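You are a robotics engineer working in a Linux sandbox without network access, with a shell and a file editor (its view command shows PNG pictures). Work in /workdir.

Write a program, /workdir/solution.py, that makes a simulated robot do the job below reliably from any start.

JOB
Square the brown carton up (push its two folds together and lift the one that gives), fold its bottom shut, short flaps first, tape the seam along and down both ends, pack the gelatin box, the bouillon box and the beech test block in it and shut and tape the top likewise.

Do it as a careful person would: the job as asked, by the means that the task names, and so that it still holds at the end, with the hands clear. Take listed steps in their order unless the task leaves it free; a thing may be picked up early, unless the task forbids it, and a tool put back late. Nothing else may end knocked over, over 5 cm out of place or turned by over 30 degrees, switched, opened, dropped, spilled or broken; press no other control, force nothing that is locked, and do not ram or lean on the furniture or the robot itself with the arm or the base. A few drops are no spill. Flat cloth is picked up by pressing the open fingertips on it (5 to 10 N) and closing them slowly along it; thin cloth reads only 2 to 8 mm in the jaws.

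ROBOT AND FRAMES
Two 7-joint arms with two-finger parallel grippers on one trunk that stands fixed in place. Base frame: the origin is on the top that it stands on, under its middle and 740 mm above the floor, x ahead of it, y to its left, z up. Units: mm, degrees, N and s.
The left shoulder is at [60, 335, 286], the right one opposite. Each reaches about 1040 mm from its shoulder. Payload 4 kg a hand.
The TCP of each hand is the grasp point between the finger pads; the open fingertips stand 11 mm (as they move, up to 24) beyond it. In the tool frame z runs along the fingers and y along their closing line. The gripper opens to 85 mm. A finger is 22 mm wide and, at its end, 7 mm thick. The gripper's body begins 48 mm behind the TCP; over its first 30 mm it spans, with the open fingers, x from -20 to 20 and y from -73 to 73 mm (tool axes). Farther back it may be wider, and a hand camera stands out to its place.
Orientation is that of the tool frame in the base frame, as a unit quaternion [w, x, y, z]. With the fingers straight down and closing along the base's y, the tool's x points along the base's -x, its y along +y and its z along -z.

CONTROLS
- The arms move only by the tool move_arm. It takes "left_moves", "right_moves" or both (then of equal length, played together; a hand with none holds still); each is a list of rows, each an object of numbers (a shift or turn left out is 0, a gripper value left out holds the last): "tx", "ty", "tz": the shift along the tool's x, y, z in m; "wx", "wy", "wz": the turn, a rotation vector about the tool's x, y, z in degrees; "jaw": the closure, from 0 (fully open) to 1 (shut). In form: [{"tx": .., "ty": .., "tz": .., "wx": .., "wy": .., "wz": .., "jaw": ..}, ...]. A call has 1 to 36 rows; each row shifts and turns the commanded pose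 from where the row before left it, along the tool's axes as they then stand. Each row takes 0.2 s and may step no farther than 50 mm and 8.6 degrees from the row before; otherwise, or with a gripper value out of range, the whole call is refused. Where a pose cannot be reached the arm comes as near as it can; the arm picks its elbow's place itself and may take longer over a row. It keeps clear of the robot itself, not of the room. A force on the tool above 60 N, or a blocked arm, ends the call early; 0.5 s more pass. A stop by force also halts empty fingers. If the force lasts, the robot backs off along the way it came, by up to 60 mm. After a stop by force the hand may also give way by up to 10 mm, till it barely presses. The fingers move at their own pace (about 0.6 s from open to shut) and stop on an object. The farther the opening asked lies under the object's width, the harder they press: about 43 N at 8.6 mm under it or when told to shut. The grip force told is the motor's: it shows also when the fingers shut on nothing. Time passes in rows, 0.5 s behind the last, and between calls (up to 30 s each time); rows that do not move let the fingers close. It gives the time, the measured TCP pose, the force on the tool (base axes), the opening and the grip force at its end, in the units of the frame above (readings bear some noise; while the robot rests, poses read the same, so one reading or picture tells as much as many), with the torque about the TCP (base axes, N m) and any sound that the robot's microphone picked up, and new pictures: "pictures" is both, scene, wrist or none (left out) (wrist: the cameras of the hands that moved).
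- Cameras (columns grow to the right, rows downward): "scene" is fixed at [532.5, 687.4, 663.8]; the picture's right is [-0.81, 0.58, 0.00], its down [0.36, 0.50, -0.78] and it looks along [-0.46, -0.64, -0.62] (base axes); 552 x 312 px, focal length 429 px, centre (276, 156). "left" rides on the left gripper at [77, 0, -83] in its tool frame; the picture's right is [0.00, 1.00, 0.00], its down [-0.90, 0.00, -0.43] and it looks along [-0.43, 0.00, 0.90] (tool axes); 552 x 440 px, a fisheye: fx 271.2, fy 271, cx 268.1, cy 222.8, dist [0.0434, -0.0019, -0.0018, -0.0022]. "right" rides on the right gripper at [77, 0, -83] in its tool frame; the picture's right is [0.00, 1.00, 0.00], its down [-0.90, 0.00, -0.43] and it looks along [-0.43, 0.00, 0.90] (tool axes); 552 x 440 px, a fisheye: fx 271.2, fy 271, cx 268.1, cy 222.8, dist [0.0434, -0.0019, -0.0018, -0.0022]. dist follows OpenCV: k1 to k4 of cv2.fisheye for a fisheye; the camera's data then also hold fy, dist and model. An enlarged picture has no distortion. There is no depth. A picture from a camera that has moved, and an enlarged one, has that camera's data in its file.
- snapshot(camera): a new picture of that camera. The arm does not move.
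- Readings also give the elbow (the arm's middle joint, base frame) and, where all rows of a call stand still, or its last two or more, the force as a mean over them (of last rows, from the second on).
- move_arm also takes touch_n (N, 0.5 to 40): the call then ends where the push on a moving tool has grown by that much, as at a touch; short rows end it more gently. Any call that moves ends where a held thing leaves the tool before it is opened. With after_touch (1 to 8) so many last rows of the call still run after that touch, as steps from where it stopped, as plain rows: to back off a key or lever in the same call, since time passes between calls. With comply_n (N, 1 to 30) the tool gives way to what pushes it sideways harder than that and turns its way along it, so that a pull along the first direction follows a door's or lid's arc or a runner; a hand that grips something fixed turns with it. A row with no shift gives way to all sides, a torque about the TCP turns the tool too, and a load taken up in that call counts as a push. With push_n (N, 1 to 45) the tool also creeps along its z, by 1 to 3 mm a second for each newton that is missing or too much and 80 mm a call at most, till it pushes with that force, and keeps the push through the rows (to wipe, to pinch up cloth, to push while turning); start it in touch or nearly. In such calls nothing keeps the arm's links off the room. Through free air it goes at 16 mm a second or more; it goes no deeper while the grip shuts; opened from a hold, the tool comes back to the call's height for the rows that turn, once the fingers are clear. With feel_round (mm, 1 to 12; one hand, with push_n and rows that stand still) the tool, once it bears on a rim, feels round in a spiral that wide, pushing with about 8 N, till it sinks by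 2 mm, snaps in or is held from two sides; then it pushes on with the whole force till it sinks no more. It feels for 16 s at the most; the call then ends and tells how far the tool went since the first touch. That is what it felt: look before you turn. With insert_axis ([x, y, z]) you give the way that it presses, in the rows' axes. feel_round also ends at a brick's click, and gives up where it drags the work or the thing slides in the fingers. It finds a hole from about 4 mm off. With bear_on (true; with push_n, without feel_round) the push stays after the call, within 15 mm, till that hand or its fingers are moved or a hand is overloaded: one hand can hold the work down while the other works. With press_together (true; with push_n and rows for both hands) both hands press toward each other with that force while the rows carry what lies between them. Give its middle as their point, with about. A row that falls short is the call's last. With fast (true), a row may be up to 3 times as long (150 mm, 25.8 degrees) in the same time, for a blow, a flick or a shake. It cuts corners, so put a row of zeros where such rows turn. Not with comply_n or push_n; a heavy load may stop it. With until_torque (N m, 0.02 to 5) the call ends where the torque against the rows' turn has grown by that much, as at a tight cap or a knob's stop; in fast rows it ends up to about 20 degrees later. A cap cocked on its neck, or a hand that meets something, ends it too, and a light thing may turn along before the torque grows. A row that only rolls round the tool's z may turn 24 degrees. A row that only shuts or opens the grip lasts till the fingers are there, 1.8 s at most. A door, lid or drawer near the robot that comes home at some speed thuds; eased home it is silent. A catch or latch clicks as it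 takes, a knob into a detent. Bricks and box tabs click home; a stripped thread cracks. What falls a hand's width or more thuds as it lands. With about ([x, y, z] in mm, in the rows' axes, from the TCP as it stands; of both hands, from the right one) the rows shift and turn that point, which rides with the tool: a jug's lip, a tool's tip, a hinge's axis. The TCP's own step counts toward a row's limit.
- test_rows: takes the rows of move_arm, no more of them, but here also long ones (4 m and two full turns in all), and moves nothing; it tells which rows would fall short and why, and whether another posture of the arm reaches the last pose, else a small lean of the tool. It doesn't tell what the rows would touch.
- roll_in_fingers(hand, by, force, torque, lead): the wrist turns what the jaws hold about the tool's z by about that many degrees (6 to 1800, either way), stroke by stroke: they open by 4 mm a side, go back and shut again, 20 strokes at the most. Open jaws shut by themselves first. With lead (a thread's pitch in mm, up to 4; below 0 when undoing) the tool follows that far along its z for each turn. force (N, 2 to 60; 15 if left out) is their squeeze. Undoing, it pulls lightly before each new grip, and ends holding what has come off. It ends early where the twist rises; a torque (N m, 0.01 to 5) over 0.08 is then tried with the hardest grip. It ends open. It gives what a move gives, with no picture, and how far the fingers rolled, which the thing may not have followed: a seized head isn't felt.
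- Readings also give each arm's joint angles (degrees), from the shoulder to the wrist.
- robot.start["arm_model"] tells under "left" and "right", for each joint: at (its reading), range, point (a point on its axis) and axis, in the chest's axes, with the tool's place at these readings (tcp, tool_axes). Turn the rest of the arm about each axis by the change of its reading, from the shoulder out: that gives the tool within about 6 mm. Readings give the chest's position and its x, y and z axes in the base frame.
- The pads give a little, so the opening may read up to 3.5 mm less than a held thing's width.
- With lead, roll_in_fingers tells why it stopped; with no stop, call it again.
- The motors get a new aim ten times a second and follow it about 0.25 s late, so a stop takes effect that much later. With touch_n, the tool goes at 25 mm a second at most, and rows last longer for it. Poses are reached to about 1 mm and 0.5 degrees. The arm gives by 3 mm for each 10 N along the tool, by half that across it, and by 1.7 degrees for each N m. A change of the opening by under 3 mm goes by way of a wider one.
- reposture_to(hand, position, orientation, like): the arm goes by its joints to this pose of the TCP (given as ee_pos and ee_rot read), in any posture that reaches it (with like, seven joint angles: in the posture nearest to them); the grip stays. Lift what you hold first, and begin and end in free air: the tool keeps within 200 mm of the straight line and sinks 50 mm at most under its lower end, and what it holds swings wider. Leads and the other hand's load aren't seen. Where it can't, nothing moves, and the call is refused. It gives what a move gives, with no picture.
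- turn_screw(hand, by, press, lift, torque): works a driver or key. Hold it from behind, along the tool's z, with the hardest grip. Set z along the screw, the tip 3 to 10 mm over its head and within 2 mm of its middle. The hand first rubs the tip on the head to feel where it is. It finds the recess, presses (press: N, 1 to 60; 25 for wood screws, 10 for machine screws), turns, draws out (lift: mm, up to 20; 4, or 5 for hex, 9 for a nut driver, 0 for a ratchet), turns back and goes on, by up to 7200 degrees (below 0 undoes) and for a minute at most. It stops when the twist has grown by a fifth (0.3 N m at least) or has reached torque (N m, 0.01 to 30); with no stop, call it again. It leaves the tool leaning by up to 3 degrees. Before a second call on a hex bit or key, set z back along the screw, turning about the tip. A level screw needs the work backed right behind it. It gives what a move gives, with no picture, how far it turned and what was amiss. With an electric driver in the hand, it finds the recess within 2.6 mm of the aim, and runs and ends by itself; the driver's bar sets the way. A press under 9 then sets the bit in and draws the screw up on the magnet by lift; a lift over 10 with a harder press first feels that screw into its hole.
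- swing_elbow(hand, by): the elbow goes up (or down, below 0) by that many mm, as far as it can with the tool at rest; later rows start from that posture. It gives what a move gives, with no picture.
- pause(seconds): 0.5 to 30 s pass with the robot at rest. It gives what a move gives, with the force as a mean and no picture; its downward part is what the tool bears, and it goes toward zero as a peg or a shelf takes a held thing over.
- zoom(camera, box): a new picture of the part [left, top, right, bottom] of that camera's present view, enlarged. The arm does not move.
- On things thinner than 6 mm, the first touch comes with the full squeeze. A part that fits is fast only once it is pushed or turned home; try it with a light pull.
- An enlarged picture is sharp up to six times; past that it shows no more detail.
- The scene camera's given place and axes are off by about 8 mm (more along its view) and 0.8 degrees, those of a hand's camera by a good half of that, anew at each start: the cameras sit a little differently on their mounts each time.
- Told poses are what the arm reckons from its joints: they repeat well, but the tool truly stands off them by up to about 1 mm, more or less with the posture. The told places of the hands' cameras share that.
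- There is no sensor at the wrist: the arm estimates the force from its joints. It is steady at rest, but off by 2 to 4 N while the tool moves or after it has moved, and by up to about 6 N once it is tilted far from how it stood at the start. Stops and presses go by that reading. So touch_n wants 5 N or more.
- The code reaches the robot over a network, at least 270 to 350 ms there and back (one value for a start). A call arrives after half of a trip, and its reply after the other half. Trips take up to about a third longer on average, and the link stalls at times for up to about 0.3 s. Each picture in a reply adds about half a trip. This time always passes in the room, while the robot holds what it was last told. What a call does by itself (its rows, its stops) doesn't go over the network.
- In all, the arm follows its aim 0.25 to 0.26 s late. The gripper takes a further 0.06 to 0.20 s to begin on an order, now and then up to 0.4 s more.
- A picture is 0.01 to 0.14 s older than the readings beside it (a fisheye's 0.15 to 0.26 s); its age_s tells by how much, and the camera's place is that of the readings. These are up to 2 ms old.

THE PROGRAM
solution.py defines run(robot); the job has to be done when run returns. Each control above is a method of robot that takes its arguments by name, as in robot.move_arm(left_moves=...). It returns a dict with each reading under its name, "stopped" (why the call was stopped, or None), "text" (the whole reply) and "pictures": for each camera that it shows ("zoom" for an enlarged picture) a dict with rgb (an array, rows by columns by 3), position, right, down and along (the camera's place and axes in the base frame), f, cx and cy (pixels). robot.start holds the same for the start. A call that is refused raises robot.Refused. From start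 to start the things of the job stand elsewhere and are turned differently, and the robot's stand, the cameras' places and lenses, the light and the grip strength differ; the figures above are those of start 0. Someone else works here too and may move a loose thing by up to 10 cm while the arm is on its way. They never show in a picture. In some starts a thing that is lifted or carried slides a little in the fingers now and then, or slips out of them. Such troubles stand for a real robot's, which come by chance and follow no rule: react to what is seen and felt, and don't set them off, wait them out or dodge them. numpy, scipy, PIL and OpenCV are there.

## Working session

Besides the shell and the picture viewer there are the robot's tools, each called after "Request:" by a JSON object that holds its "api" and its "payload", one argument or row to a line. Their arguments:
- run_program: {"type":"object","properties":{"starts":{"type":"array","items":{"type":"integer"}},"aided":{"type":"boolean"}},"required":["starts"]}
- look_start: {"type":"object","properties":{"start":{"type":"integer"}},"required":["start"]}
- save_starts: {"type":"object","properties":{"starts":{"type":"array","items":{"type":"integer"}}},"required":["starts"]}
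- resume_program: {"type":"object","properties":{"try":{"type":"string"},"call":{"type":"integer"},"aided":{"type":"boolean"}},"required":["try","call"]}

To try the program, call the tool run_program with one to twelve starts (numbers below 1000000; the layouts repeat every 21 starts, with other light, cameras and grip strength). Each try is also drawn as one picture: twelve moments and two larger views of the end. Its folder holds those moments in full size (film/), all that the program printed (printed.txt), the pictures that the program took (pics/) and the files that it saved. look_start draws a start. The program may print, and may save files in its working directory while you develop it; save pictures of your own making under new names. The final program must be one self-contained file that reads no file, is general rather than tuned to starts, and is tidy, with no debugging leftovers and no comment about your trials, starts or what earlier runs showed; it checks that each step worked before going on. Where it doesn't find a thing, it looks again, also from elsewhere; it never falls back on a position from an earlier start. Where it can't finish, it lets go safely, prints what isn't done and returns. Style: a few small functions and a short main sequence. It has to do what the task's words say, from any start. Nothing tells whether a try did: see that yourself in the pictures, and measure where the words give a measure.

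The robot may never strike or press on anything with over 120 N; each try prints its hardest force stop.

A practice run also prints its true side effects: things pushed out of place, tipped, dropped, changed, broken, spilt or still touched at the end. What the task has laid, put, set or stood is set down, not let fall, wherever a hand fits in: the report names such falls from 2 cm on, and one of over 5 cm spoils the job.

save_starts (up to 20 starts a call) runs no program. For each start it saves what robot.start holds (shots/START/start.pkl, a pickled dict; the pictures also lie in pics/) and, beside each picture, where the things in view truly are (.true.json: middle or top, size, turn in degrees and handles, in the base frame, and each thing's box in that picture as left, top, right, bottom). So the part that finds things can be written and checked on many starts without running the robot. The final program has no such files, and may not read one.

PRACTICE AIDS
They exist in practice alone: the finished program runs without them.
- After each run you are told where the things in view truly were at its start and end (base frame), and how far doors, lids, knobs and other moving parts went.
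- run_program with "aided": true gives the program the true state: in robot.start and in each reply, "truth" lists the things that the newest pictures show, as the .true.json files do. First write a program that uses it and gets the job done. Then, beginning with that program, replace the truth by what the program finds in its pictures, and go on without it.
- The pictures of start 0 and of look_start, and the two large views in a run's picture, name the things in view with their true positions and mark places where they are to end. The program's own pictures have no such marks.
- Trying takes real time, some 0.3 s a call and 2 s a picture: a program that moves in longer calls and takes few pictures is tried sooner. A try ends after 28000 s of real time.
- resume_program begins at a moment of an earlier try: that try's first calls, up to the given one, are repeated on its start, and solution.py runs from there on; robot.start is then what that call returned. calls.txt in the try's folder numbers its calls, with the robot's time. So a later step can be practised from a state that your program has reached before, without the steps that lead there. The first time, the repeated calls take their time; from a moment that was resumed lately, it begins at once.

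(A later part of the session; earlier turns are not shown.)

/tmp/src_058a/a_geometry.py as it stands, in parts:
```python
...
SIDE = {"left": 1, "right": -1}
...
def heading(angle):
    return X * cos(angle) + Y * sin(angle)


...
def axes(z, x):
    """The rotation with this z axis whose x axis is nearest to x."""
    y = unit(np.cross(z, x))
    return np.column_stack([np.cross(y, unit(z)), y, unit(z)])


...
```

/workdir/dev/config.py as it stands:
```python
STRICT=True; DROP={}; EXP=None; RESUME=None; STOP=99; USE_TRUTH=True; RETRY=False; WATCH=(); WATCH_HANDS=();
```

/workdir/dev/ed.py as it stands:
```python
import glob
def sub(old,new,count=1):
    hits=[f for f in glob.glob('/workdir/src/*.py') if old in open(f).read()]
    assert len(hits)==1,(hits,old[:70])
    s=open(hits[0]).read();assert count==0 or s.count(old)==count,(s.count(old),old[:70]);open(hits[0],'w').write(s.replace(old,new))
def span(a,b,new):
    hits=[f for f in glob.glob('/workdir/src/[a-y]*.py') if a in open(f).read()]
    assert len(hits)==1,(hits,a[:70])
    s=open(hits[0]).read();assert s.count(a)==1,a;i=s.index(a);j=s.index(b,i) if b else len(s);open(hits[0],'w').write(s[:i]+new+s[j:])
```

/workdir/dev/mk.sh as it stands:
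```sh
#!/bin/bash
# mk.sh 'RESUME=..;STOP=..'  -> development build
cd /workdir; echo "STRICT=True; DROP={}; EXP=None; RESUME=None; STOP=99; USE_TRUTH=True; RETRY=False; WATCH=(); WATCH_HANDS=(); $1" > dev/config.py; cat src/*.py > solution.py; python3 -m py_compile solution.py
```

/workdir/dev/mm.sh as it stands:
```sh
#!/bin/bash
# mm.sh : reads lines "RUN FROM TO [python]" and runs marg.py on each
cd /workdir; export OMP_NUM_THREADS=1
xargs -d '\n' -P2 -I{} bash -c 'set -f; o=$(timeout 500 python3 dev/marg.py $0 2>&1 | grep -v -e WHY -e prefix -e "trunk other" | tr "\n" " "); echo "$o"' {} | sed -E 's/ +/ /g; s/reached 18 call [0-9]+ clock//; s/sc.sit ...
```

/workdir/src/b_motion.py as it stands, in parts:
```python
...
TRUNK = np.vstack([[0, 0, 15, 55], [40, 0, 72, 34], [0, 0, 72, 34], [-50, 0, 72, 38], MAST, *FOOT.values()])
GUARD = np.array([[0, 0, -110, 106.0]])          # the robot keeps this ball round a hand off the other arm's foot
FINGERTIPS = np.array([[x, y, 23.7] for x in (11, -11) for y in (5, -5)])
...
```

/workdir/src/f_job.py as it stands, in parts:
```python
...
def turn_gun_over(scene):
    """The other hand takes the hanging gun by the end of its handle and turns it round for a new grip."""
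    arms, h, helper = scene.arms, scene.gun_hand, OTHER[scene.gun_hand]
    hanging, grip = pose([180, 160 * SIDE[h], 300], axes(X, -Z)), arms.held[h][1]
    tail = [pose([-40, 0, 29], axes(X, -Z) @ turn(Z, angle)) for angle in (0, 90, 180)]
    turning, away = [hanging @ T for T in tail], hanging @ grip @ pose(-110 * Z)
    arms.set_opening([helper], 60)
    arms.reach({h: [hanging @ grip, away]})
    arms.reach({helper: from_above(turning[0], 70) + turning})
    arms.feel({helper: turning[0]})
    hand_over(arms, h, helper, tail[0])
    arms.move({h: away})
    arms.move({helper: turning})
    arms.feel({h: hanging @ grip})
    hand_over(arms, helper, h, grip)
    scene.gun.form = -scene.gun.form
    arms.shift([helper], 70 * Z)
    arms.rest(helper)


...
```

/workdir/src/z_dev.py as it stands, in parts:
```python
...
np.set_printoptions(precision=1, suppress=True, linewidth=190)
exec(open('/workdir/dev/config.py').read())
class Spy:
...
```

```bash
cd /workdir; cat > /tmp/e.py <<'E'
import sys;sys.path.insert(0,'/workdir/dev')
from ed import *
sub('''GUARD = np.array([[0, 0, -110, 106.0]])          # the robot keeps this ball round a hand off the other arm's foot''','''GUARD = np.array([[-60, 0, -110, 54.0]])         # the robot keeps this ball at a hand's back off the other arm's foot''')
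sub('300], axes(X, -Z)), arms.held','300], axes(heading(45 * SIDE[h]), -Z)), arms.held')
E
python3 /tmp/e.py; dev/mk.sh ''; export OMP_NUM_THREADS=1; printf '%s\n'  '057_start35 10 11 sc.gun.form*=-1;sc.gun.pose=lying_at(300,-250,20)' '042_start1 1 99' '042_start13 1 5' '042_start4 1 5' '042_start8 1 5' '057_start23 1 5' | dev/mm.sh
```

```text
start35 sc.gun.form*=-1;sc.gun.pose=lying_at(300,-250,20) reached 11 call 284 clock 798  [10tap r0 z300 16s] [10tap r45 z141 2s] [10tap r45 z465 38s] 
_start1  1009  [10tap l45 z400 19s] [13gel l0 z259 14s] [15bee r0 z263 13s] [17tap l45 z339 23s] near7hl-tap:0 
start13 reached 5 call 93 clock 244  
_start4 reached 5 call 85 clock 227  
start23 reached 5 call 84 clock 219  [1gel l20 z140 14s] 
_start8 reached 5 call 92 clock 239  [2bou r0 z142 16s] 
```

```bash
cd /workdir; cp -r src /tmp/src_058; dev/mk.sh "USE_TRUTH=False;RETRY=5;DROP={'gun':0.3,'item':0.04}"; cat dev/config.py
```

```text
STRICT=True; DROP={}; EXP=None; RESUME=None; STOP=99; USE_TRUTH=True; RETRY=False; WATCH=(); WATCH_HANDS=(); USE_TRUTH=False;RETRY=5;DROP={'gun':0.3,'item':0.04}
```

Request:
{"api": "run_program", "payload": {
  "starts": [44,56,51,48,58,32,36,24,49,29,31,34],
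  "aided": true
}}

```text
start 44: the program ran to its end; ended at 975 s after 299 calls; force stops 0; side effects: none; picture: runs/058_start44/film.png
truly, at the start (base frame, mm): brown carton middle [164.0, -35.0, 2.0], turned -85.0 degrees; gelatin box middle [317.0, 240.0, 15.0], turned 72.0 degrees; brown carton inside top [120.0, -39.0, 79.0], turned -85.0 degrees; bouillon box middle [62.0, 139.0, 16.0], turned 95.0 degrees; beech test block middle [119.0, 230.0, 18.0], turned 38.0 degrees; carton leaflet middle [514.0, -6.0, 133.0], turned -89.0 degrees; brown carton front top flap middle [253.0, -27.0, 2.0], turned to 0.0 degrees (shut 90.0, open 0.0); brown carton left top flap middle [246.0, 8.0, 8.0], turned to 0.0 degrees (shut 90.0, open 0.0); brown carton back top flap middle [266.0, -176.0, 11.0], turned to 0.0 degrees (shut 90.0, open 0.0); brown carton left wall middle [161.0, 0.0, 8.0], turned to 2.0 degrees (shut 90.0, open 0.0); brown carton back wall middle [177.0, -184.0, 11.0], turned to 178.0 degrees (shut 90.0, open 0.0)
truly, at the end (base frame, mm): brown carton middle [158.0, 81.0, 127.0], turned -108.0 degrees; gelatin box middle [433.0, 271.0, 15.0], turned -45.0 degrees; brown carton inside top [231.0, 57.0, 171.0], turned -108.0 degrees; bouillon box middle [416.0, 415.0, 16.0], turned -90.0 degrees; beech test block middle [-32.0, 208.0, 18.0], turned 44.0 degrees; brown carton back bottom flap middle [276.0, 36.0, 203.0], turned to 47.1 degrees (shut 90.0, open 0.0); brown carton right bottom flap middle [209.0, -16.0, 174.0], turned to 88.5 degrees (shut 90.0, open 0.0); brown carton right wall middle [196.0, -52.0, 127.0], turned to 87.7 degrees (shut 90.0, open 0.0); brown carton back wall middle [303.0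, 28.0, 127.0], turned to 92.3 degrees (shut 90.0, open 0.0); brown carton front bottom flap middle [185.0, 72.0, 203.0], turned to 48.3 degrees (shut 90.0, open 0.0); brown carton left bottom flap middle [252.0, 125.0, 174.0], turned to 88.6 degrees (shut 90.0, open 0.0); carton leaflet middle [514.0, -6.0, 133.0], turned -89.0 degrees; brown carton left wall middle [265.0, 161.0, 127.0], turned to 87.7 degrees (shut 90.0, open 0.0); brown carton right top flap middle [196.0, -52.0, 42.0], turned to -0.0 degrees (shut 90.0, open 0.0); brown carton back top flap middle [303.0, 28.0, 38.0], turned to -0.6 degrees (shut 90.0, open 0.0); brown carton left top flap middle [265.0, 161.0, 42.0], turned to 0.0 degrees (shut 90.0, open 0.0)
truly, parts that move: brown carton front top flap turns from 90 (shut) to 0 (open) degrees: 0 at the start, 0 to 1.8 on the way, 1.7 at the end; brown carton left top flap turns from 90 (shut) to 0 (open) degrees: 0 at the start, 0 to 0 on the way, 0 at the end; brown carton back top flap turns from 90 (shut) to 0 (open) degrees: 0 at the start, -0.6 to 2.8 on the way, -0.6 at the end; brown carton left wall turns from 90 (shut) to 0 (open) degrees: 2 at the start, 2 to 135 on the way, 87.7 at the end; brown carton back wall turns from 90 (shut) to 0 (open) degrees: 178 at the start, 45 to 178 on the way, 92.3 at the end; brown carton back bottom flap turns from 90 (shut) to 0 (open) degrees: 0 at the start, 0 to 86.6 on the way, 47.1 at the end; brown carton front bottom flap turns from 90 (shut) to 0 (open) degrees: 0 at the start, -0.1 to 88.9 on the way, 48.3 at the end; brown carton left bottom flap turns from 90 (shut) to 0 (open) degrees: 0 at the start, 0 to 163.3 on the way, 88.6 at the end
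Trying again: the long flaps do not lie shut under the fingers.
Trying again: out of reach for the left and the right arm.
Trying again: out of reach for the left and the right arm.
Trying again: out of reach for the left and the right arm.
FAILED 10 tape the bottom Failed('out of reach for the left and the right arm')
reached 10 call 299 clock 975 real 1463

start 56: the program ran to its end; ended at 1194 s after 404 calls; force stops 0; side effects: loan tape gun is still touched; picture: runs/058_start56/film.png
truly, at the start (base frame, mm): brown carton middle [194.0, -36.0, 2.0], turned -97.0 degrees; gelatin box middle [201.0, 306.0, 15.0], turned 56.0 degrees; brown carton inside top [150.0, -30.0, 79.0], turned -97.0 degrees; bouillon box middle [180.0, 178.0, 16.0], turned 1.0 degrees; beech test block middle [13.0, 238.0, 18.0], turned -160.0 degrees; carton leaflet middle [484.0, 4.0, 133.0], turned -98.0 degrees; brown carton left top flap middle [283.0, -11.0, 8.0], turned to 0.0 degrees (shut 90.0, open 0.0); brown carton front top flap middle [283.0, -47.0, 2.0], turned to 0.0 degrees (shut 90.0, open 0.0); brown carton left wall middle [199.0, -1.0, 8.0], turned to 2.0 degrees (shut 90.0, open 0.0); brown carton back top flap middle [264.0, -195.0, 11.0], turned to 0.0 degrees (shut 90.0, open 0.0); brown carton left bottom flap middle [115.0, 10.0, 8.0], turned to 0.0 degrees (shut 90.0, open 0.0); brown carton front bottom flap middle [106.0, -24.0, 2.0], turned to 0.0 degrees (shut 90.0, open 0.0); brown carton back wall middle [176.0, -184.0, 11.0], turned to 178.0 degrees (shut 90.0, open 0.0); brown carton back bottom flap middle [87.0, -173.0, 11.0], turned to 0.0 degrees (shut 90.0, open 0.0)
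truly, at the end (base frame, mm): brown carton middle [160.0, 109.0, 127.0], turned -142.0 degrees; gelatin box middle [431.0, 291.0, 15.0], turned 135.0 degrees; brown carton inside top [207.0, 48.0, 171.0], turned -142.0 degrees; bouillon box middle [-50.0, 114.0, 16.0], turned -45.0 degrees; beech test block middle [13.0, 238.0, 18.0], turned -160.0 degrees; red tape gun middle [191.0, -484.0, 137.0], turned 6.0 degrees; brown carton left bottom flap middle [267.0, 94.0, 175.0], turned to 87.9 degrees (shut 90.0, open 0.0); brown carton left wall middle [297.0, 118.0, 127.0], turned to 90.9 degrees (shut 90.0, open 0.0); brown carton front bottom flap middle [179.0, 85.0, 200.0], turned to 53.2 degrees (shut 90.0, open 0.0)
truly, parts that move: brown carton left top flap turns from 90 (shut) to 0 (open) degrees: 0 at the start, 0 to 0 on the way, 0 at the end; brown carton front top flap turns from 90 (shut) to 0 (open) degrees: 0 at the start, -0.7 to 1.8 on the way, -0.2 at the end; brown carton left wall turns from 90 (shut) to 0 (open) degrees: 2 at the start, 2 to 135 on the way, 90.9 at the end; brown carton back top flap turns from 90 (shut) to 0 (open) degrees: 0 at the start, -0.4 to 3.4 on the way, 1.7 at the end; brown carton left bottom flap turns from 90 (shut) to 0 (open) degrees: 0 at the start, 0 to 164.3 on the way, 87.9 at the end; brown carton front bottom flap turns from 90 (shut) to 0 (open) degrees: 0 at the start, -0.1 to 90.3 on the way, 53.2 at the end; brown carton back wall turns from 90 (shut) to 0 (open) degrees: 178 at the start, 45 to 178 on the way, 89.1 at the end; brown carton back bottom flap turns from 90 (shut) to 0 (open) degrees: 0 at the start, 0 to 90.3 on the way, 53.2 at the end
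Trying again: the roller does not bear on the carton.
Trying again: out of reach for the right and the left arm.
Trying again: out of reach for the right and the left arm.
Trying again: out of reach for the right and the left arm.
FAILED 10 tape the bottom Failed('out of reach for the right and the left arm')
reached 10 call 401 clock 1194 real 1841

start 51: the program ran to its end; ended at 1030 s after 317 calls; force stops 0; side effects: none; picture: runs/058_start51/film.png
truly, at the start (base frame, mm): brown carton middle [161.0, 107.0, 2.0], turned 100.0 degrees; gelatin box middle [69.0, -103.0, 15.0], turned -72.0 degrees; brown carton inside top [205.0, 115.0, 79.0], turned 100.0 degrees; bouillon box middle [207.0, -64.0, 16.0], turned 19.0 degrees; beech test block middle [209.0, -168.0, 18.0], turned 39.0 degrees; brown carton back bottom flap middle [224.0, 270.0, 11.0], turned to 0.0 degrees (shut 90.0, open 0.0); brown carton front bottom flap middle [249.0, 122.0, 2.0], turned to 0.0 degrees (shut 90.0, open 0.0); brown carton left bottom flap middle [251.0, 87.0, 8.0], turned to 0.0 degrees (shut 90.0, open 0.0); brown carton back wall middle [136.0, 255.0, 11.0], turned to 178.0 degrees (shut 90.0, open 0.0); brown carton left wall middle [167.0, 73.0, 8.0], turned to 2.0 degrees (shut 90.0, open 0.0)
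truly, at the end (base frame, mm): brown carton middle [231.0, -155.0, 127.0], turned -22.0 degrees; gelatin box middle [15.0, -160.0, 15.0], turned 90.0 degrees; brown carton inside top [260.0, -84.0, 171.0], turned -22.0 degrees; bouillon box middle [-97.0, -144.0, 16.0], turned -90.0 degrees; beech test block middle [-48.0, 143.0, 18.0], turned 90.0 degrees; brown carton front bottom flap middle [242.0, -129.0, 203.0], turned to 48.2 degrees (shut 90.0, open 0.0); brown carton right bottom flap middle [331.0, -112.0, 174.0], turned to 88.2 degrees (shut 90.0, open 0.0); brown carton back bottom flap middle [283.0, -40.0, 203.0], turned to 47.0 degrees (shut 90.0, open 0.0); brown carton right wall middle [366.0, -127.0, 127.0], turned to 88.2 degrees (shut 90.0, open 0.0); brown carton left bottom flap middle [194.0, -58.0, 174.0], turned to 88.3 degrees (shut 90.0, open 0.0); brown carton back wall middle [293.0, -14.0, 127.0], turned to 91.8 degrees (shut 90.0, open 0.0); brown carton right top flap middle [366.0, -127.0, 42.0], turned to -0.0 degrees (shut 90.0, open 0.0); brown carton front top flap middle [232.0, -154.0, 38.0], turned to 1.7 degrees (shut 90.0, open 0.0); brown carton back top flap middle [293.0, -14.0, 38.0], turned to -0.8 degrees (shut 90.0, open 0.0); brown carton left top flap middle [159.0, -42.0, 42.0], turned to 0.0 degrees (shut 90.0, open 0.0); red tape gun middle [133.0, 466.0, 29.0], turned 174.0 degrees
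truly, parts that move: brown carton back bottom flap turns from 90 (shut) to 0 (open) degrees: 0 at the start, 0 to 86.4 on the way, 47 at the end; brown carton front bottom flap turns from 90 (shut) to 0 (open) degrees: 0 at the start, -0.1 to 88.7 on the way, 48.2 at the end; brown carton left bottom flap turns from 90 (shut) to 0 (open) degrees: 0 at the start, 0 to 165.5 on the way, 88.3 at the end; brown carton back wall turns from 90 (shut) to 0 (open) degrees: 178 at the start, 45 to 178 on the way, 91.8 at the end; brown carton left wall turns from 90 (shut) to 0 (open) degrees: 2 at the start, 2 to 135 on the way, 88.2 at the end; brown carton left top flap turns from 90 (shut) to 0 (open) degrees: 0 at the start, 0 to 0 on the way, 0 at the end; brown carton front top flap turns from 90 (shut) to 0 (open) degrees: 0 at the start, 0 to 1.8 on the way, 1.7 at the end; brown carton back top flap turns from 90 (shut) to 0 (open) degrees: 0 at the start, -0.8 to 2.5 on the way, -0.8 at the end
Trying again: the long flaps do not lie shut under the fingers.
Trying again: out of reach for the left and the right arm.
Trying again: out of reach for the left and the right arm.
Trying again: out of reach for the left and the right arm.
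FAILED 10 tape the bottom Failed('out of reach for the left and the right arm')
reached 10 call 317 clock 1030 real 1491

start 48: the program ran to its end; ended at 986 s after 310 calls; force stops 0; side effects: none; picture: runs/058_start48/film.png
truly, at the start (base frame, mm): brown carton middle [142.0, 80.0, 2.0], turned 90.0 degrees; gelatin box middle [50.0, -135.0, 15.0], turned -3.0 degrees; brown carton inside top [187.0, 80.0, 79.0], turned 90.0 degrees; bouillon box middle [192.0, -244.0, 16.0], turned -69.0 degrees; beech test block middle [163.0, -70.0, 18.0], turned -13.0 degrees; brown carton back bottom flap middle [231.0, 230.0, 11.0], turned to 0.0 degrees (shut 90.0, open 0.0); brown carton front bottom flap middle [231.0, 80.0, 2.0], turned to 0.0 degrees (shut 90.0, open 0.0); brown carton left bottom flap middle [227.0, 45.0, 8.0], turned to 0.0 degrees (shut 90.0, open 0.0); brown carton back wall middle [142.0, 230.0, 11.0], turned to 178.0 degrees (shut 90.0, open 0.0); brown carton left wall middle [142.0, 45.0, 8.0], turned to 2.0 degrees (shut 90.0, open 0.0)
truly, at the end (base frame, mm): brown carton middle [239.0, -158.0, 127.0], turned -23.0 degrees; gelatin box middle [15.0, -159.0, 15.0], turned 135.0 degrees; brown carton inside top [270.0, -88.0, 171.0], turned -23.0 degrees; bouillon box middle [-82.0, -98.0, 16.0], turned 45.0 degrees; beech test block middle [-67.0, -222.0, 18.0], turned -135.0 degrees; brown carton front bottom flap middle [251.0, -132.0, 203.0], turned to 48.1 degrees (shut 90.0, open 0.0); brown carton right bottom flap middle [341.0, -117.0, 174.0], turned to 88.5 degrees (shut 90.0, open 0.0); brown carton back bottom flap middle [294.0, -45.0, 203.0], turned to 47.1 degrees (shut 90.0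, open 0.0); brown carton right wall middle [375.0, -133.0, 127.0], turned to 87.8 degrees (shut 90.0, open 0.0); brown carton left bottom flap middle [204.0, -61.0, 174.0], turned to 88.5 degrees (shut 90.0, open 0.0); brown carton back wall middle [305.0, -19.0, 127.0], turned to 92.2 degrees (shut 90.0, open 0.0); brown carton right top flap middle [375.0, -133.0, 42.0], turned to 0.0 degrees (shut 90.0, open 0.0); brown carton back top flap middle [306.0, -19.0, 38.0], turned to -0.9 degrees (shut 90.0, open 0.0); brown carton left top flap middle [170.0, -45.0, 42.0], turned to 0.0 degrees (shut 90.0, open 0.0)
truly, parts that move: brown carton back bottom flap turns from 90 (shut) to 0 (open) degrees: 0 at the start, 0 to 87.3 on the way, 47.1 at the end; brown carton front bottom flap turns from 90 (shut) to 0 (open) degrees: 0 at the start, -0.1 to 88.4 on the way, 48.1 at the end; brown carton left bottom flap turns from 90 (shut) to 0 (open) degrees: 0 at the start, 0 to 165.6 on the way, 88.5 at the end; brown carton back wall turns from 90 (shut) to 0 (open) degrees: 178 at the start, 45 to 178 on the way, 92.2 at the end; brown carton left wall turns from 90 (shut) to 0 (open) degrees: 2 at the start, 2 to 135 on the way, 87.8 at the end; brown carton back top flap turns from 90 (shut) to 0 (open) degrees: 0 at the start, -0.9 to 2.5 on the way, -0.9 at the end; brown carton front top flap turns from 90 (shut) to 0 (open) degrees: 0 at the start, -1.3 to 1.7 on the way, 1.7 at the end; brown carton left top flap turns from 90 (shut) to 0 (open) degrees: 0 at the start, 0 to 0 on the way, 0 at the end
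Trying again: the long flaps do not lie shut under the fingers.
Trying again: out of reach for the left and the right arm.
Trying again: out of reach for the left and the right arm.
Trying again: out of reach for the left and the right arm.
FAILED 10 tape the bottom Failed('out of reach for the left and the right arm')
reached 10 call 310 clock 986 real 1408

start 58: the program ran to its end; ended at 1035 s after 314 calls; force stops 1, the hardest at 66 N; side effects: none; picture: runs/058_start58/film.png
truly, at the start (base frame, mm): brown carton middle [140.0, 23.0, 2.0], turned 86.0 degrees; gelatin box middle [0.0, -206.0, 15.0], turned -84.0 degrees; brown carton inside top [185.0, 21.0, 79.0], turned 86.0 degrees; bouillon box middle [110.0, -172.0, 16.0], turned -171.0 degrees; beech test block middle [253.0, -210.0, 18.0], turned -85.0 degrees; brown carton left bottom flap middle [223.0, -17.0, 8.0], turned to 0.0 degrees (shut 90.0, open 0.0); brown carton front bottom flap middle [229.0, 18.0, 2.0], turned to 0.0 degrees (shut 90.0, open 0.0); brown carton back bottom flap middle [238.0, 167.0, 11.0], turned to 0.0 degrees (shut 90.0, open 0.0); brown carton left wall middle [138.0, -12.0, 8.0], turned to 2.0 degrees (shut 90.0, open 0.0); brown carton back wall middle [150.0, 173.0, 11.0], turned to 178.0 degrees (shut 90.0, open 0.0); brown carton left top flap middle [54.0, -7.0, 8.0], turned to 0.0 degrees (shut 90.0, open 0.0); brown carton front top flap middle [52.0, 29.0, 2.0], turned to 0.0 degrees (shut 90.0, open 0.0); brown carton back top flap middle [61.0, 178.0, 11.0], turned to 0.0 degrees (shut 90.0, open 0.0)
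truly, at the end (base frame, mm): brown carton middle [236.0, -160.0, 127.0], turned -21.0 degrees; gelatin box middle [0.0, -206.0, 15.0], turned -84.0 degrees; brown carton inside top [263.0, -88.0, 171.0], turned -21.0 degrees; bouillon box middle [-113.0, -158.0, 16.0], turned 90.0 degrees; beech test block middle [-127.0, -352.0, 18.0], turned 90.0 degrees; brown carton front bottom flap middle [246.0, -133.0, 203.0], turned to 48.4 degrees (shut 90.0, open 0.0); brown carton right bottom flap middle [335.0, -115.0, 174.0], turned to 88.2 degrees (shut 90.0, open 0.0); brown carton back bottom flap middle [285.0, -44.0, 203.0], turned to 46.9 degrees (shut 90.0, open 0.0); brown carton right wall middle [370.0, -129.0, 127.0], turned to 88.2 degrees (shut 90.0, open 0.0); brown carton left bottom flap middle [196.0, -63.0, 174.0], turned to 88.4 degrees (shut 90.0, open 0.0); brown carton back wall middle [295.0, -18.0, 127.0], turned to 91.8 degrees (shut 90.0, open 0.0); brown carton right top flap middle [370.0, -130.0, 42.0], turned to 0.0 degrees (shut 90.0, open 0.0); brown carton back top flap middle [295.0, -18.0, 38.0], turned to -0.8 degrees (shut 90.0, open 0.0); brown carton left top flap middle [162.0, -49.0, 42.0], turned to 0.9 degrees (shut 90.0, open 0.0)
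truly, parts that move: brown carton left bottom flap turns from 90 (shut) to 0 (open) degrees: 0 at the start, 0 to 165.6 on the way, 88.4 at the end; brown carton front bottom flap turns from 90 (shut) to 0 (open) degrees: 0 at the start, -0.1 to 89.3 on the way, 48.4 at the end; brown carton back bottom flap turns from 90 (shut) to 0 (open) degrees: 0 at the start, 0 to 86.7 on the way, 46.9 at the end; brown carton left wall turns from 90 (shut) to 0 (open) degrees: 2 at the start, 2 to 134.5 on the way, 88.2 at the end; brown carton back wall turns from 90 (shut) to 0 (open) degrees: 178 at the start, 45.5 to 178 on the way, 91.8 at the end; brown carton left top flap turns from 90 (shut) to 0 (open) degrees: 0 at the start, 0 to 1.8 on the way, 0.9 at the end; brown carton front top flap turns from 90 (shut) to 0 (open) degrees: 0 at the start, -1.3 to 1.9 on the way, 1.6 at the end; brown carton back top flap turns from 90 (shut) to 0 (open) degrees: 0 at the start, -0.8 to 2.5 on the way, -0.8 at the end
Trying again: a move ended early (stopped (right hand): the force on the tool passed its limit at 66 N (the readings are from after the stop); the commanded pose is now the measured one).
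Trying again: the long flaps do not lie shut under the fingers.
Trying again: out of reach for the left and the right arm.
Trying again: out of reach for the left and the right arm.
Trying again: out of reach for the left and the right arm.
FAILED 10 tape the bottom Failed('out of reach for the left and the right arm')
reached 10 call 314 clock 1035 real 1520

start 32: the program ran to its end; ended at 996 s after 319 calls; force stops 0; side effects: none; picture: runs/058_start32/film.png
truly, at the start (base frame, mm): brown carton middle [142.0, 80.0, 2.0], turned 90.0 degrees; gelatin box middle [-5.0, -224.0, 15.0], turned -79.0 degrees; brown carton inside top [187.0, 80.0, 79.0], turned 90.0 degrees; bouillon box middle [128.0, -230.0, 16.0], turned 30.0 degrees; beech test block middle [217.0, -94.0, 18.0], turned -16.0 degrees; brown carton front bottom flap middle [231.0, 80.0, 2.0], turned to 0.0 degrees (shut 90.0, open 0.0); brown carton left bottom flap middle [227.0, 45.0, 8.0], turned to 0.0 degrees (shut 90.0, open 0.0); brown carton back bottom flap middle [231.0, 230.0, 11.0], turned to 0.0 degrees (shut 90.0, open 0.0); brown carton left wall middle [142.0, 45.0, 8.0], turned to 2.0 degrees (shut 90.0, open 0.0); brown carton back wall middle [142.0, 230.0, 11.0], turned to 178.0 degrees (shut 90.0, open 0.0)
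truly, at the end (base frame, mm): brown carton middle [236.0, -159.0, 127.0], turned -8.0 degrees; gelatin box middle [-5.0, -224.0, 15.0], turned -79.0 degrees; brown carton inside top [247.0, -84.0, 171.0], turned -8.0 degrees; bouillon box middle [-110.0, -128.0, 16.0], turned 0.0 degrees; beech test block middle [-64.0, 98.0, 18.0], turned 1.0 degrees; brown carton right bottom flap middle [318.0, -95.0, 173.0], turned to 90.0 degrees (shut 90.0, open 0.0); brown carton front bottom flap middle [242.0, -122.0, 177.0], turned to 90.3 degrees (shut 90.0, open 0.0); brown carton back bottom flap middle [248.0, -45.0, 177.0], turned to 90.2 degrees (shut 90.0, open 0.0); brown carton right wall middle [355.0, -99.0, 127.0], turned to 91.8 degrees (shut 90.0, open 0.0); brown carton left bottom flap middle [172.0, -71.0, 173.0], turned to 90.0 degrees (shut 90.0, open 0.0); brown carton back wall middle [254.0, -7.0, 127.0], turned to 88.2 degrees (shut 90.0, open 0.0); brown carton right top flap middle [356.0, -100.0, 42.0], turned to -0.1 degrees (shut 90.0, open 0.0); brown carton front top flap middle [236.0, -159.0, 38.0], turned to 0.2 degrees (shut 90.0, open 0.0); brown carton back top flap middle [254.0, -7.0, 38.0], turned to 0.7 degrees (shut 90.0, open 0.0)
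truly, parts that move: brown carton front bottom flap turns from 90 (shut) to 0 (open) degrees: 0 at the start, -0.1 to 90.3 on the way, 90.3 at the end; brown carton left bottom flap turns from 90 (shut) to 0 (open) degrees: 0 at the start, 0 to 164.4 on the way, 90 at the end; brown carton back bottom flap turns from 90 (shut) to 0 (open) degrees: 0 at the start, 0 to 90.3 on the way, 90.2 at the end; brown carton left wall turns from 90 (shut) to 0 (open) degrees: 2 at the start, 2 to 135 on the way, 91.8 at the end; brown carton back wall turns from 90 (shut) to 0 (open) degrees: 178 at the start, 45 to 178 on the way, 88.2 at the end; brown carton back top flap turns from 90 (shut) to 0 (open) degrees: 0 at the start, 0 to 1.9 on the way, 0.7 at the end; brown carton front top flap turns from 90 (shut) to 0 (open) degrees: 0 at the start, -1.3 to 1.8 on the way, 0.2 at the end; brown carton left top flap turns from 90 (shut) to 0 (open) degrees: 0 at the start, 0 to 1.4 on the way, 1.2 at the end
Trying again: the tape does not lie along the seam and down both ends.
Trying again: out of reach for the left and the right arm.
Trying again: out of reach for the left and the right arm.
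Trying again: out of reach for the left and the right arm.
FAILED 10 tape the bottom Failed('out of reach for the left and the right arm')
reached 10 call 319 clock 996 real 1532

start 36: the program ran to its end; ended at 872 s after 264 calls; force stops 0; side effects: none; picture: runs/058_start36/film.png
truly, at the start (base frame, mm): brown carton middle [142.0, 80.0, 2.0], turned 90.0 degrees; gelatin box middle [152.0, -93.0, 15.0], turned -51.0 degrees; brown carton inside top [187.0, 80.0, 79.0], turned 90.0 degrees; bouillon box middle [252.0, -159.0, 16.0], turned 101.0 degrees; beech test block middle [145.0, -243.0, 18.0], turned 4.0 degrees; brown carton back bottom flap middle [231.0, 230.0, 11.0], turned to 0.0 degrees (shut 90.0, open 0.0); brown carton front bottom flap middle [231.0, 80.0, 2.0], turned to 0.0 degrees (shut 90.0, open 0.0); brown carton left bottom flap middle [227.0, 45.0, 8.0], turned to 0.0 degrees (shut 90.0, open 0.0); brown carton back wall middle [142.0, 230.0, 11.0], turned to 178.0 degrees (shut 90.0, open 0.0); brown carton left wall middle [142.0, 45.0, 8.0], turned to 2.0 degrees (shut 90.0, open 0.0)
truly, at the end (base frame, mm): brown carton middle [289.0, -49.0, 2.0], turned 95.0 degrees; gelatin box middle [17.0, -161.0, 15.0], turned 135.0 degrees; bouillon box middle [-79.0, -96.0, 16.0], turned -135.0 degrees; beech test block middle [-80.0, -224.0, 18.0], turned -45.0 degrees; brown carton back wall middle [282.0, 26.0, 135.0], turned to 120.4 degrees (shut 90.0, open 0.0); brown carton back bottom flap middle [371.0, 34.0, 135.0], turned to 0.0 degrees (shut 90.0, open 0.0); brown carton left wall middle [295.0, -123.0, 69.0], turned to 59.6 degrees (shut 90.0, open 0.0); brown carton left bottom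 flap middle [380.0, -115.0, 69.0], turned to 1.3 degrees (shut 90.0, open 0.0); brown carton back top flap middle [194.0, 18.0, 135.0], turned to 0.0 degrees (shut 90.0, open 0.0); brown carton left top flap middle [211.0, -129.0, 69.0], turned to 1.5 degrees (shut 90.0, open 0.0); brown carton front bottom flap middle [377.0, -41.0, 2.0], turned to 0.4 degrees (shut 90.0, open 0.0); brown carton right wall middle [276.0, 100.0, 68.0], turned to 59.6 degrees (shut 90.0, open 0.0); brown carton right bottom flap middle [360.0, 107.0, 67.0], turned to -0.0 degrees (shut 90.0, open 0.0); brown carton front top flap middle [200.0, -57.0, 2.0], turned to 0.5 degrees (shut 90.0, open 0.0); brown carton right top flap middle [191.0, 91.0, 68.0], turned to 1.3 degrees (shut 90.0, open 0.0)
truly, parts that move: brown carton back bottom flap turns from 90 (shut) to 0 (open) degrees: 0 at the start, 0 to 0 on the way, 0 at the end; brown carton front bottom flap turns from 90 (shut) to 0 (open) degrees: 0 at the start, -0.1 to 0.5 on the way, 0.4 at the end; brown carton left bottom flap turns from 90 (shut) to 0 (open) degrees: 0 at the start, 0 to 1.4 on the way, 1.3 at the end; brown carton back wall turns from 90 (shut) to 0 (open) degrees: 178 at the start, 45 to 178 on the way, 120.4 at the end; brown carton left wall turns from 90 (shut) to 0 (open) degrees: 2 at the start, 2 to 135 on the way, 59.6 at the end; brown carton back top flap turns from 90 (shut) to 0 (open) degrees: 0 at the start, 0 to 0 on the way, 0 at the end; brown carton front top flap turns from 90 (shut) to 0 (open) degrees: 0 at the start, 0 to 7.2 on the way, 0.5 at the end; brown carton left top flap turns from 90 (shut) to 0 (open) degrees: 0 at the start, -1 to 1.7 on the way, 1.5 at the end
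Trying again: a move ended early (out of reach).
Trying again: no arm can reach the carton's flap.
Trying again: no arm can reach the carton's flap.
Trying again: no arm can reach the carton's flap.
FAILED 8 turn it for taping Failed("no arm can reach the carton's flap")
reached 8 call 262 clock 872 real 1175

start 24: the program ran to its end; ended at 1080 s after 346 calls; force stops 0; side effects: none; picture: runs/058_start24/film.png
truly, at the start (base frame, mm): brown carton middle [44.0, 157.0, 2.0], turned 135.0 degrees; gelatin box middle [281.0, -80.0, 15.0], turned -57.0 degrees; brown carton inside top [75.0, 189.0, 79.0], turned 135.0 degrees; bouillon box middle [110.0, -178.0, 16.0], turned 50.0 degrees; beech test block middle [321.0, 47.0, 18.0], turned -176.0 degrees; brown carton left bottom flap middle [129.0, 192.0, 8.0], turned to 0.0 degrees (shut 90.0, open 0.0); brown carton left wall middle [69.0, 132.0, 8.0], turned to 2.0 degrees (shut 90.0, open 0.0); brown carton front bottom flap middle [107.0, 220.0, 2.0], turned to 0.0 degrees (shut 90.0, open 0.0); brown carton left top flap middle [9.0, 72.0, 8.0], turned to 0.0 degrees (shut 90.0, open 0.0)
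truly, at the end (base frame, mm): brown carton middle [240.0, -165.0, 127.0], turned -16.0 degrees; gelatin box middle [-16.0, -128.0, 15.0], turned 45.0 degrees; brown carton inside top [261.0, -92.0, 171.0], turned -16.0 degrees; bouillon box middle [-495.0, 336.0, 16.0], turned -180.0 degrees; beech test block middle [416.0, -16.0, 18.0], turned -91.0 degrees; brown carton front bottom flap middle [248.0, -138.0, 203.0], turned to 48.3 degrees (shut 90.0, open 0.0); brown carton right bottom flap middle [335.0, -112.0, 174.0], turned to 88.8 degrees (shut 90.0, open 0.0); brown carton back bottom flap middle [281.0, -47.0, 203.0], turned to 46.8 degrees (shut 90.0, open 0.0); brown carton right wall middle [372.0, -124.0, 127.0], turned to 87.4 degrees (shut 90.0, open 0.0); brown carton left bottom flap middle [193.0, -73.0, 174.0], turned to 88.8 degrees (shut 90.0, open 0.0); brown carton back wall middle [289.0, -20.0, 127.0], turned to 92.6 degrees (shut 90.0, open 0.0); brown carton left wall middle [157.0, -61.0, 127.0], turned to 87.4 degrees (shut 90.0, open 0.0); brown carton right top flap middle [372.0, -124.0, 42.0], turned to 0.0 degrees (shut 90.0, open 0.0); brown carton front top flap middle [240.0, -165.0, 38.0], turned to 1.1 degrees (shut 90.0, open 0.0); brown carton back top flap middle [289.0, -20.0, 38.0], turned to -0.2 degrees (shut 90.0, open 0.0); brown carton left top flap middle [157.0, -61.0, 42.0], turned to 0.0 degrees (shut 90.0, open 0.0)
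truly, parts that move: brown carton left bottom flap turns from 90 (shut) to 0 (open) degrees: 0 at the start, 0 to 165.8 on the way, 88.8 at the end; brown carton left wall turns from 90 (shut) to 0 (open) degrees: 2 at the start, 2 to 135 on the way, 87.4 at the end; brown carton front bottom flap turns from 90 (shut) to 0 (open) degrees: 0 at the start, -0.1 to 89.2 on the way, 48.3 at the end; brown carton left top flap turns from 90 (shut) to 0 (open) degrees: 0 at the start, 0 to 0 on the way, 0 at the end; brown carton back bottom flap turns from 90 (shut) to 0 (open) degrees: 0 at the start, 0 to 86.4 on the way, 46.8 at the end; brown carton front top flap turns from 90 (shut) to 0 (open) degrees: 0 at the start, 0 to 1.9 on the way, 1.1 at the end; brown carton back top flap turns from 90 (shut) to 0 (open) degrees: 0 at the start, -0.2 to 2.9 on the way, -0.2 at the end; brown carton back wall turns from 90 (shut) to 0 (open) degrees: 178 at the start, 45 to 178 on the way, 92.6 at the end
Trying again: the long flaps do not lie shut under the fingers.
Trying again: out of reach for the left and the right arm.
Trying again: out of reach for the left and the right arm.
Trying again: out of reach for the left and the right arm.
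FAILED 10 tape the bottom Failed('out of reach for the left and the right arm')
reached 10 call 346 clock 1080 real 1627

start 49: the program ran to its end; ended at 515 s after 119 calls; force stops 0; side effects: none; picture: runs/058_start49/film.png
truly, at the start (base frame, mm): brown carton middle [44.0, 157.0, 2.0], turned 135.0 degrees; gelatin box middle [79.0, -136.0, 15.0], turned -146.0 degrees; brown carton inside top [75.0, 189.0, 79.0], turned 135.0 degrees; bouillon box middle [189.0, 43.0, 16.0], turned -66.0 degrees; beech test block middle [326.0, 57.0, 18.0], turned 140.0 degrees; brown carton left bottom flap middle [129.0, 192.0, 8.0], turned to 0.0 degrees (shut 90.0, open 0.0); brown carton left wall middle [69.0, 132.0, 8.0], turned to 2.0 degrees (shut 90.0, open 0.0); brown carton front bottom flap middle [107.0, 220.0, 2.0], turned to 0.0 degrees (shut 90.0, open 0.0); brown carton left top flap middle [9.0, 72.0, 8.0], turned to 0.0 degrees (shut 90.0, open 0.0)
truly, at the end (base frame, mm): brown carton middle [44.0, 157.0, 2.0], turned 135.0 degrees; gelatin box middle [113.0, -48.0, 15.0], turned -147.0 degrees; brown carton inside top [75.0, 189.0, 79.0], turned 135.0 degrees; bouillon box middle [189.0, 43.0, 16.0], turned -66.0 degrees; beech test block middle [326.0, 57.0, 18.0], turned 140.0 degrees; blue drive gear middle [543.0, -469.0, 12.0], turned 155.0 degrees
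truly, parts that move: brown carton left bottom flap turns from 90 (shut) to 0 (open) degrees: 0 at the start, 0 to 0 on the way, 0 at the end; brown carton left wall turns from 90 (shut) to 0 (open) degrees: 2 at the start, 2 to 2 on the way, 2 at the end; brown carton front bottom flap turns from 90 (shut) to 0 (open) degrees: 0 at the start, 0 to 0 on the way, 0 at the end; brown carton left top flap turns from 90 (shut) to 0 (open) degrees: 0 at the start, 0 to 0 on the way, 0 at the end; brown carton back bottom flap turns from 90 (shut) to 0 (open) degrees: 0 at the start, 0 to 0 on the way, 0 at the end; brown carton back top flap turns from 90 (shut) to 0 (open) degrees: 0 at the start, 0 to 0 on the way, 0 at the end; brown carton back wall turns from 90 (shut) to 0 (open) degrees: 178 at the start, 178 to 178 on the way, 178 at the end; brown carton front top flap turns from 90 (shut) to 0 (open) degrees: 0 at the start, 0 to 0 on the way, 0 at the end
Trying again: the fingers missed the gelatin box.
Trying again: no arm can reach a free place for the gelatin box.
Trying again: no arm can reach a free place for the gelatin box.
Trying again: no arm can reach a free place for the gelatin box.
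FAILED 1 move the gelatin box out of the way Failed('no arm can reach a free place for the gelatin box')
reached 1 call 119 clock 515 real 894

start 29: the program ran to its end; ended at 1049 s after 335 calls; force stops 0; side effects: none; picture: runs/058_start29/film.png
truly, at the start (base frame, mm): brown carton middle [44.0, 157.0, 2.0], turned 135.0 degrees; gelatin box middle [130.0, -167.0, 15.0], turned 44.0 degrees; brown carton inside top [75.0, 189.0, 79.0], turned 135.0 degrees; bouillon box middle [168.0, 11.0, 16.0], turned -40.0 degrees; beech test block middle [233.0, -69.0, 18.0], turned 69.0 degrees; brown carton left bottom flap middle [129.0, 192.0, 8.0], turned to 0.0 degrees (shut 90.0, open 0.0); brown carton left wall middle [69.0, 132.0, 8.0], turned to 2.0 degrees (shut 90.0, open 0.0); brown carton front bottom flap middle [107.0, 220.0, 2.0], turned to 0.0 degrees (shut 90.0, open 0.0)
truly, at the end (base frame, mm): brown carton middle [241.0, -164.0, 127.0], turned -18.0 degrees; gelatin box middle [16.0, -177.0, 15.0], turned 135.0 degrees; brown carton inside top [265.0, -91.0, 171.0], turned -18.0 degrees; bouillon box middle [-176.0, 80.0, 16.0], turned 135.0 degrees; beech test block middle [417.0, -16.0, 18.0], turned -89.0 degrees; brown carton front bottom flap middle [250.0, -137.0, 203.0], turned to 47.9 degrees (shut 90.0, open 0.0); brown carton right bottom flap middle [339.0, -113.0, 174.0], turned to 88.8 degrees (shut 90.0, open 0.0); brown carton back bottom flap middle [286.0, -47.0, 203.0], turned to 46.8 degrees (shut 90.0, open 0.0); brown carton right wall middle [374.0, -127.0, 127.0], turned to 87.4 degrees (shut 90.0, open 0.0); brown carton left bottom flap middle [197.0, -71.0, 174.0], turned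 to 89.0 degrees (shut 90.0, open 0.0); brown carton back wall middle [295.0, -20.0, 127.0], turned to 92.6 degrees (shut 90.0, open 0.0); brown carton left wall middle [162.0, -57.0, 127.0], turned to 87.4 degrees (shut 90.0, open 0.0); brown carton right top flap middle [374.0, -127.0, 42.0], turned to -0.0 degrees (shut 90.0, open 0.0); brown carton back top flap middle [295.0, -20.0, 38.0], turned to -0.3 degrees (shut 90.0, open 0.0); brown carton left top flap middle [162.0, -58.0, 42.0], turned to 0.6 degrees (shut 90.0, open 0.0)
truly, parts that move: brown carton left bottom flap turns from 90 (shut) to 0 (open) degrees: 0 at the start, 0 to 166.6 on the way, 89 at the end; brown carton left wall turns from 90 (shut) to 0 (open) degrees: 2 at the start, 2 to 135 on the way, 87.4 at the end; brown carton front bottom flap turns from 90 (shut) to 0 (open) degrees: 0 at the start, -0.1 to 88.3 on the way, 47.9 at the end; brown carton left top flap turns from 90 (shut) to 0 (open) degrees: 0 at the start, 0 to 0.6 on the way, 0.6 at the end; brown carton back bottom flap turns from 90 (shut) to 0 (open) degrees: 0 at the start, 0 to 87.5 on the way, 46.8 at the end; brown carton front top flap turns from 90 (shut) to 0 (open) degrees: 0 at the start, -1 to 1.7 on the way, 1.2 at the end; brown carton back top flap turns from 90 (shut) to 0 (open) degrees: 0 at the start, -0.3 to 2.8 on the way, -0.3 at the end; brown carton right top flap turns from 90 (shut) to 0 (open) degrees: -0 at the start, -0 to -0 on the way, -0 at the end
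Trying again: the long flaps do not lie shut under the fingers.
Trying again: out of reach for the left and the right arm.
Trying again: out of reach for the left and the right arm.
Trying again: out of reach for the left and the right arm.
FAILED 10 tape the bottom Failed('out of reach for the left and the right arm')
reached 10 call 335 clock 1049 real 1560

start 31: the program ran to its end; ended at 820 s after 275 calls; force stops 0; side effects: loan gelatin is still touched; picture: runs/058_start31/film.png
truly, at the start (base frame, mm): brown carton middle [44.0, 157.0, 2.0], turned 135.0 degrees; gelatin box middle [100.0, -170.0, 15.0], turned 27.0 degrees; brown carton inside top [75.0, 189.0, 79.0], turned 135.0 degrees; bouillon box middle [196.0, -2.0, 16.0], turned 80.0 degrees; beech test block middle [302.0, 76.0, 18.0], turned 50.0 degrees; brown carton left bottom flap middle [129.0, 192.0, 8.0], turned to 0.0 degrees (shut 90.0, open 0.0); brown carton left wall middle [69.0, 132.0, 8.0], turned to 2.0 degrees (shut 90.0, open 0.0); brown carton front bottom flap middle [107.0, 220.0, 2.0], turned to 0.0 degrees (shut 90.0, open 0.0)
truly, at the end (base frame, mm): brown carton middle [44.0, 157.0, 2.0], turned 135.0 degrees; gelatin box middle [32.0, -174.0, 117.0], turned -38.0 degrees; brown carton inside top [75.0, 189.0, 79.0], turned 135.0 degrees; bouillon box middle [196.0, -2.0, 16.0], turned 80.0 degrees; beech test block middle [302.0, 76.0, 18.0], turned 50.0 degrees; brown carton left top flap middle [9.0, 72.0, 8.0], turned to 0.0 degrees (shut 90.0, open 0.0); brown carton front top flap middle [-19.0, 94.0, 2.0], turned to 0.0 degrees (shut 90.0, open 0.0); brown carton left wall middle [69.0, 132.0, 8.0], turned to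 2.0 degrees (shut 90.0, open 0.0); carton leaflet middle [-298.0, -51.0, 133.0], turned 135.0 degrees; brown carton left bottom flap middle [129.0, 192.0, 8.0], turned to 0.0 degrees (shut 90.0, open 0.0); brown carton front bottom flap middle [107.0, 220.0, 2.0], turned to 0.0 degrees (shut 90.0, open 0.0); blue drive gear middle [543.0, -469.0, 12.0], turned 155.0 degrees; brown carton back top flap middle [-125.0, 200.0, 11.0], turned to 0.0 degrees (shut 90.0, open 0.0)
truly, parts that move: brown carton left bottom flap turns from 90 (shut) to 0 (open) degrees: 0 at the start, 0 to 0 on the way, 0 at the end; brown carton left wall turns from 90 (shut) to 0 (open) degrees: 2 at the start, 2 to 2 on the way, 2 at the end; brown carton front bottom flap turns from 90 (shut) to 0 (open) degrees: 0 at the start, 0 to 0 on the way, 0 at the end; brown carton left top flap turns from 90 (shut) to 0 (open) degrees: 0 at the start, 0 to 0 on the way, 0 at the end; brown carton back bottom flap turns from 90 (shut) to 0 (open) degrees: 0 at the start, 0 to 0 on the way, 0 at the end; brown carton back wall turns from 90 (shut) to 0 (open) degrees: 178 at the start, 178 to 178 on the way, 178 at the end; brown carton front top flap turns from 90 (shut) to 0 (open) degrees: 0 at the start, 0 to 0 on the way, 0 at the end; brown carton back top flap turns from 90 (shut) to 0 (open) degrees: 0 at the start, 0 to 0 on the way, 0 at the end
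Trying again: a move ended early (out of reach).
Trying again: a move ended early (out of reach).
Trying again: a move ended early (out of reach).
Trying again: a move ended early (out of reach).
FAILED 1 move the gelatin box out of the way Failed('a move ended early (out of reach)')
reached 1 call 246 clock 820 real 1122

start 34: the program ran to its end; ended at 1171 s after 372 calls; force stops 0; side effects: none; picture: runs/058_start34/film.png
truly, at the start (base frame, mm): brown carton middle [44.0, 157.0, 2.0], turned 135.0 degrees; gelatin box middle [83.0, -147.0, 15.0], turned 171.0 degrees; brown carton inside top [75.0, 189.0, 79.0], turned 135.0 degrees; bouillon box middle [156.0, -78.0, 16.0], turned 109.0 degrees; beech test block middle [344.0, 2.0, 18.0], turned -120.0 degrees; brown carton left bottom flap middle [129.0, 192.0, 8.0], turned to 0.0 degrees (shut 90.0, open 0.0); brown carton left wall middle [69.0, 132.0, 8.0], turned to 2.0 degrees (shut 90.0, open 0.0); brown carton front bottom flap middle [107.0, 220.0, 2.0], turned to 0.0 degrees (shut 90.0, open 0.0); brown carton left top flap middle [9.0, 72.0, 8.0], turned to 0.0 degrees (shut 90.0, open 0.0)
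truly, at the end (base frame, mm): brown carton middle [246.0, -163.0, 127.0], turned -6.0 degrees; gelatin box middle [15.0, -177.0, 15.0], turned -90.0 degrees; brown carton inside top [254.0, -87.0, 171.0], turned -6.0 degrees; bouillon box middle [-208.0, 112.0, 16.0], turned 45.0 degrees; beech test block middle [415.0, -16.0, 18.0], turned -91.0 degrees; brown carton right bottom flap middle [324.0, -95.0, 173.0], turned to 89.7 degrees (shut 90.0, open 0.0); brown carton front bottom flap middle [250.0, -125.0, 177.0], turned to 90.0 degrees (shut 90.0, open 0.0); brown carton back bottom flap middle [251.0, -47.0, 177.0], turned to 89.9 degrees (shut 90.0, open 0.0); brown carton right wall middle [362.0, -98.0, 127.0], turned to 92.4 degrees (shut 90.0, open 0.0); brown carton left bottom flap middle [177.0, -77.0, 173.0], turned to 89.7 degrees (shut 90.0, open 0.0); brown carton back wall middle [255.0, -9.0, 127.0], turned to 87.6 degrees (shut 90.0, open 0.0); brown carton left wall middle [139.0, -75.0, 127.0], turned to 92.4 degrees (shut 90.0, open 0.0); brown carton right top flap middle [362.0, -98.0, 42.0], turned to 0.0 degrees (shut 90.0, open 0.0); brown carton front top flap middle [246.0, -162.0, 38.0], turned to 0.7 degrees (shut 90.0, open 0.0); brown carton back top flap middle [255.0, -10.0, 38.0], turned to 1.0 degrees (shut 90.0, open 0.0); brown carton left top flap middle [139.0, -75.0, 42.0], turned to 0.0 degrees (shut 90.0, open 0.0)
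truly, parts that move: brown carton left bottom flap turns from 90 (shut) to 0 (open) degrees: 0 at the start, 0 to 165.1 on the way, 89.7 at the end; brown carton left wall turns from 90 (shut) to 0 (open) degrees: 2 at the start, 2 to 135 on the way, 92.4 at the end; brown carton front bottom flap turns from 90 (shut) to 0 (open) degrees: 0 at the start, -0.1 to 90.3 on the way, 90 at the end; brown carton left top flap turns from 90 (shut) to 0 (open) degrees: 0 at the start, 0 to 0 on the way, 0 at the end; brown carton back bottom flap turns from 90 (shut) to 0 (open) degrees: 0 at the start, 0 to 90.3 on the way, 89.9 at the end; brown carton front top flap turns from 90 (shut) to 0 (open) degrees: 0 at the start, 0 to 1.9 on the way, 0.7 at the end; brown carton back top flap turns from 90 (shut) to 0 (open) degrees: 0 at the start, 0 to 2.2 on the way, 1 at the end; brown carton back wall turns from 90 (shut) to 0 (open) degrees: 178 at the start, 45 to 178 on the way, 87.6 at the end
Trying again: a move ended early (out of reach).
Trying again: out of reach for the left and the right arm.
Trying again: out of reach for the left and the right arm.
Trying again: out of reach for the left and the right arm.
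FAILED 10 tape the bottom Failed('out of reach for the left and the right arm')
reached 10 call 372 clock 1171 real 1897
```

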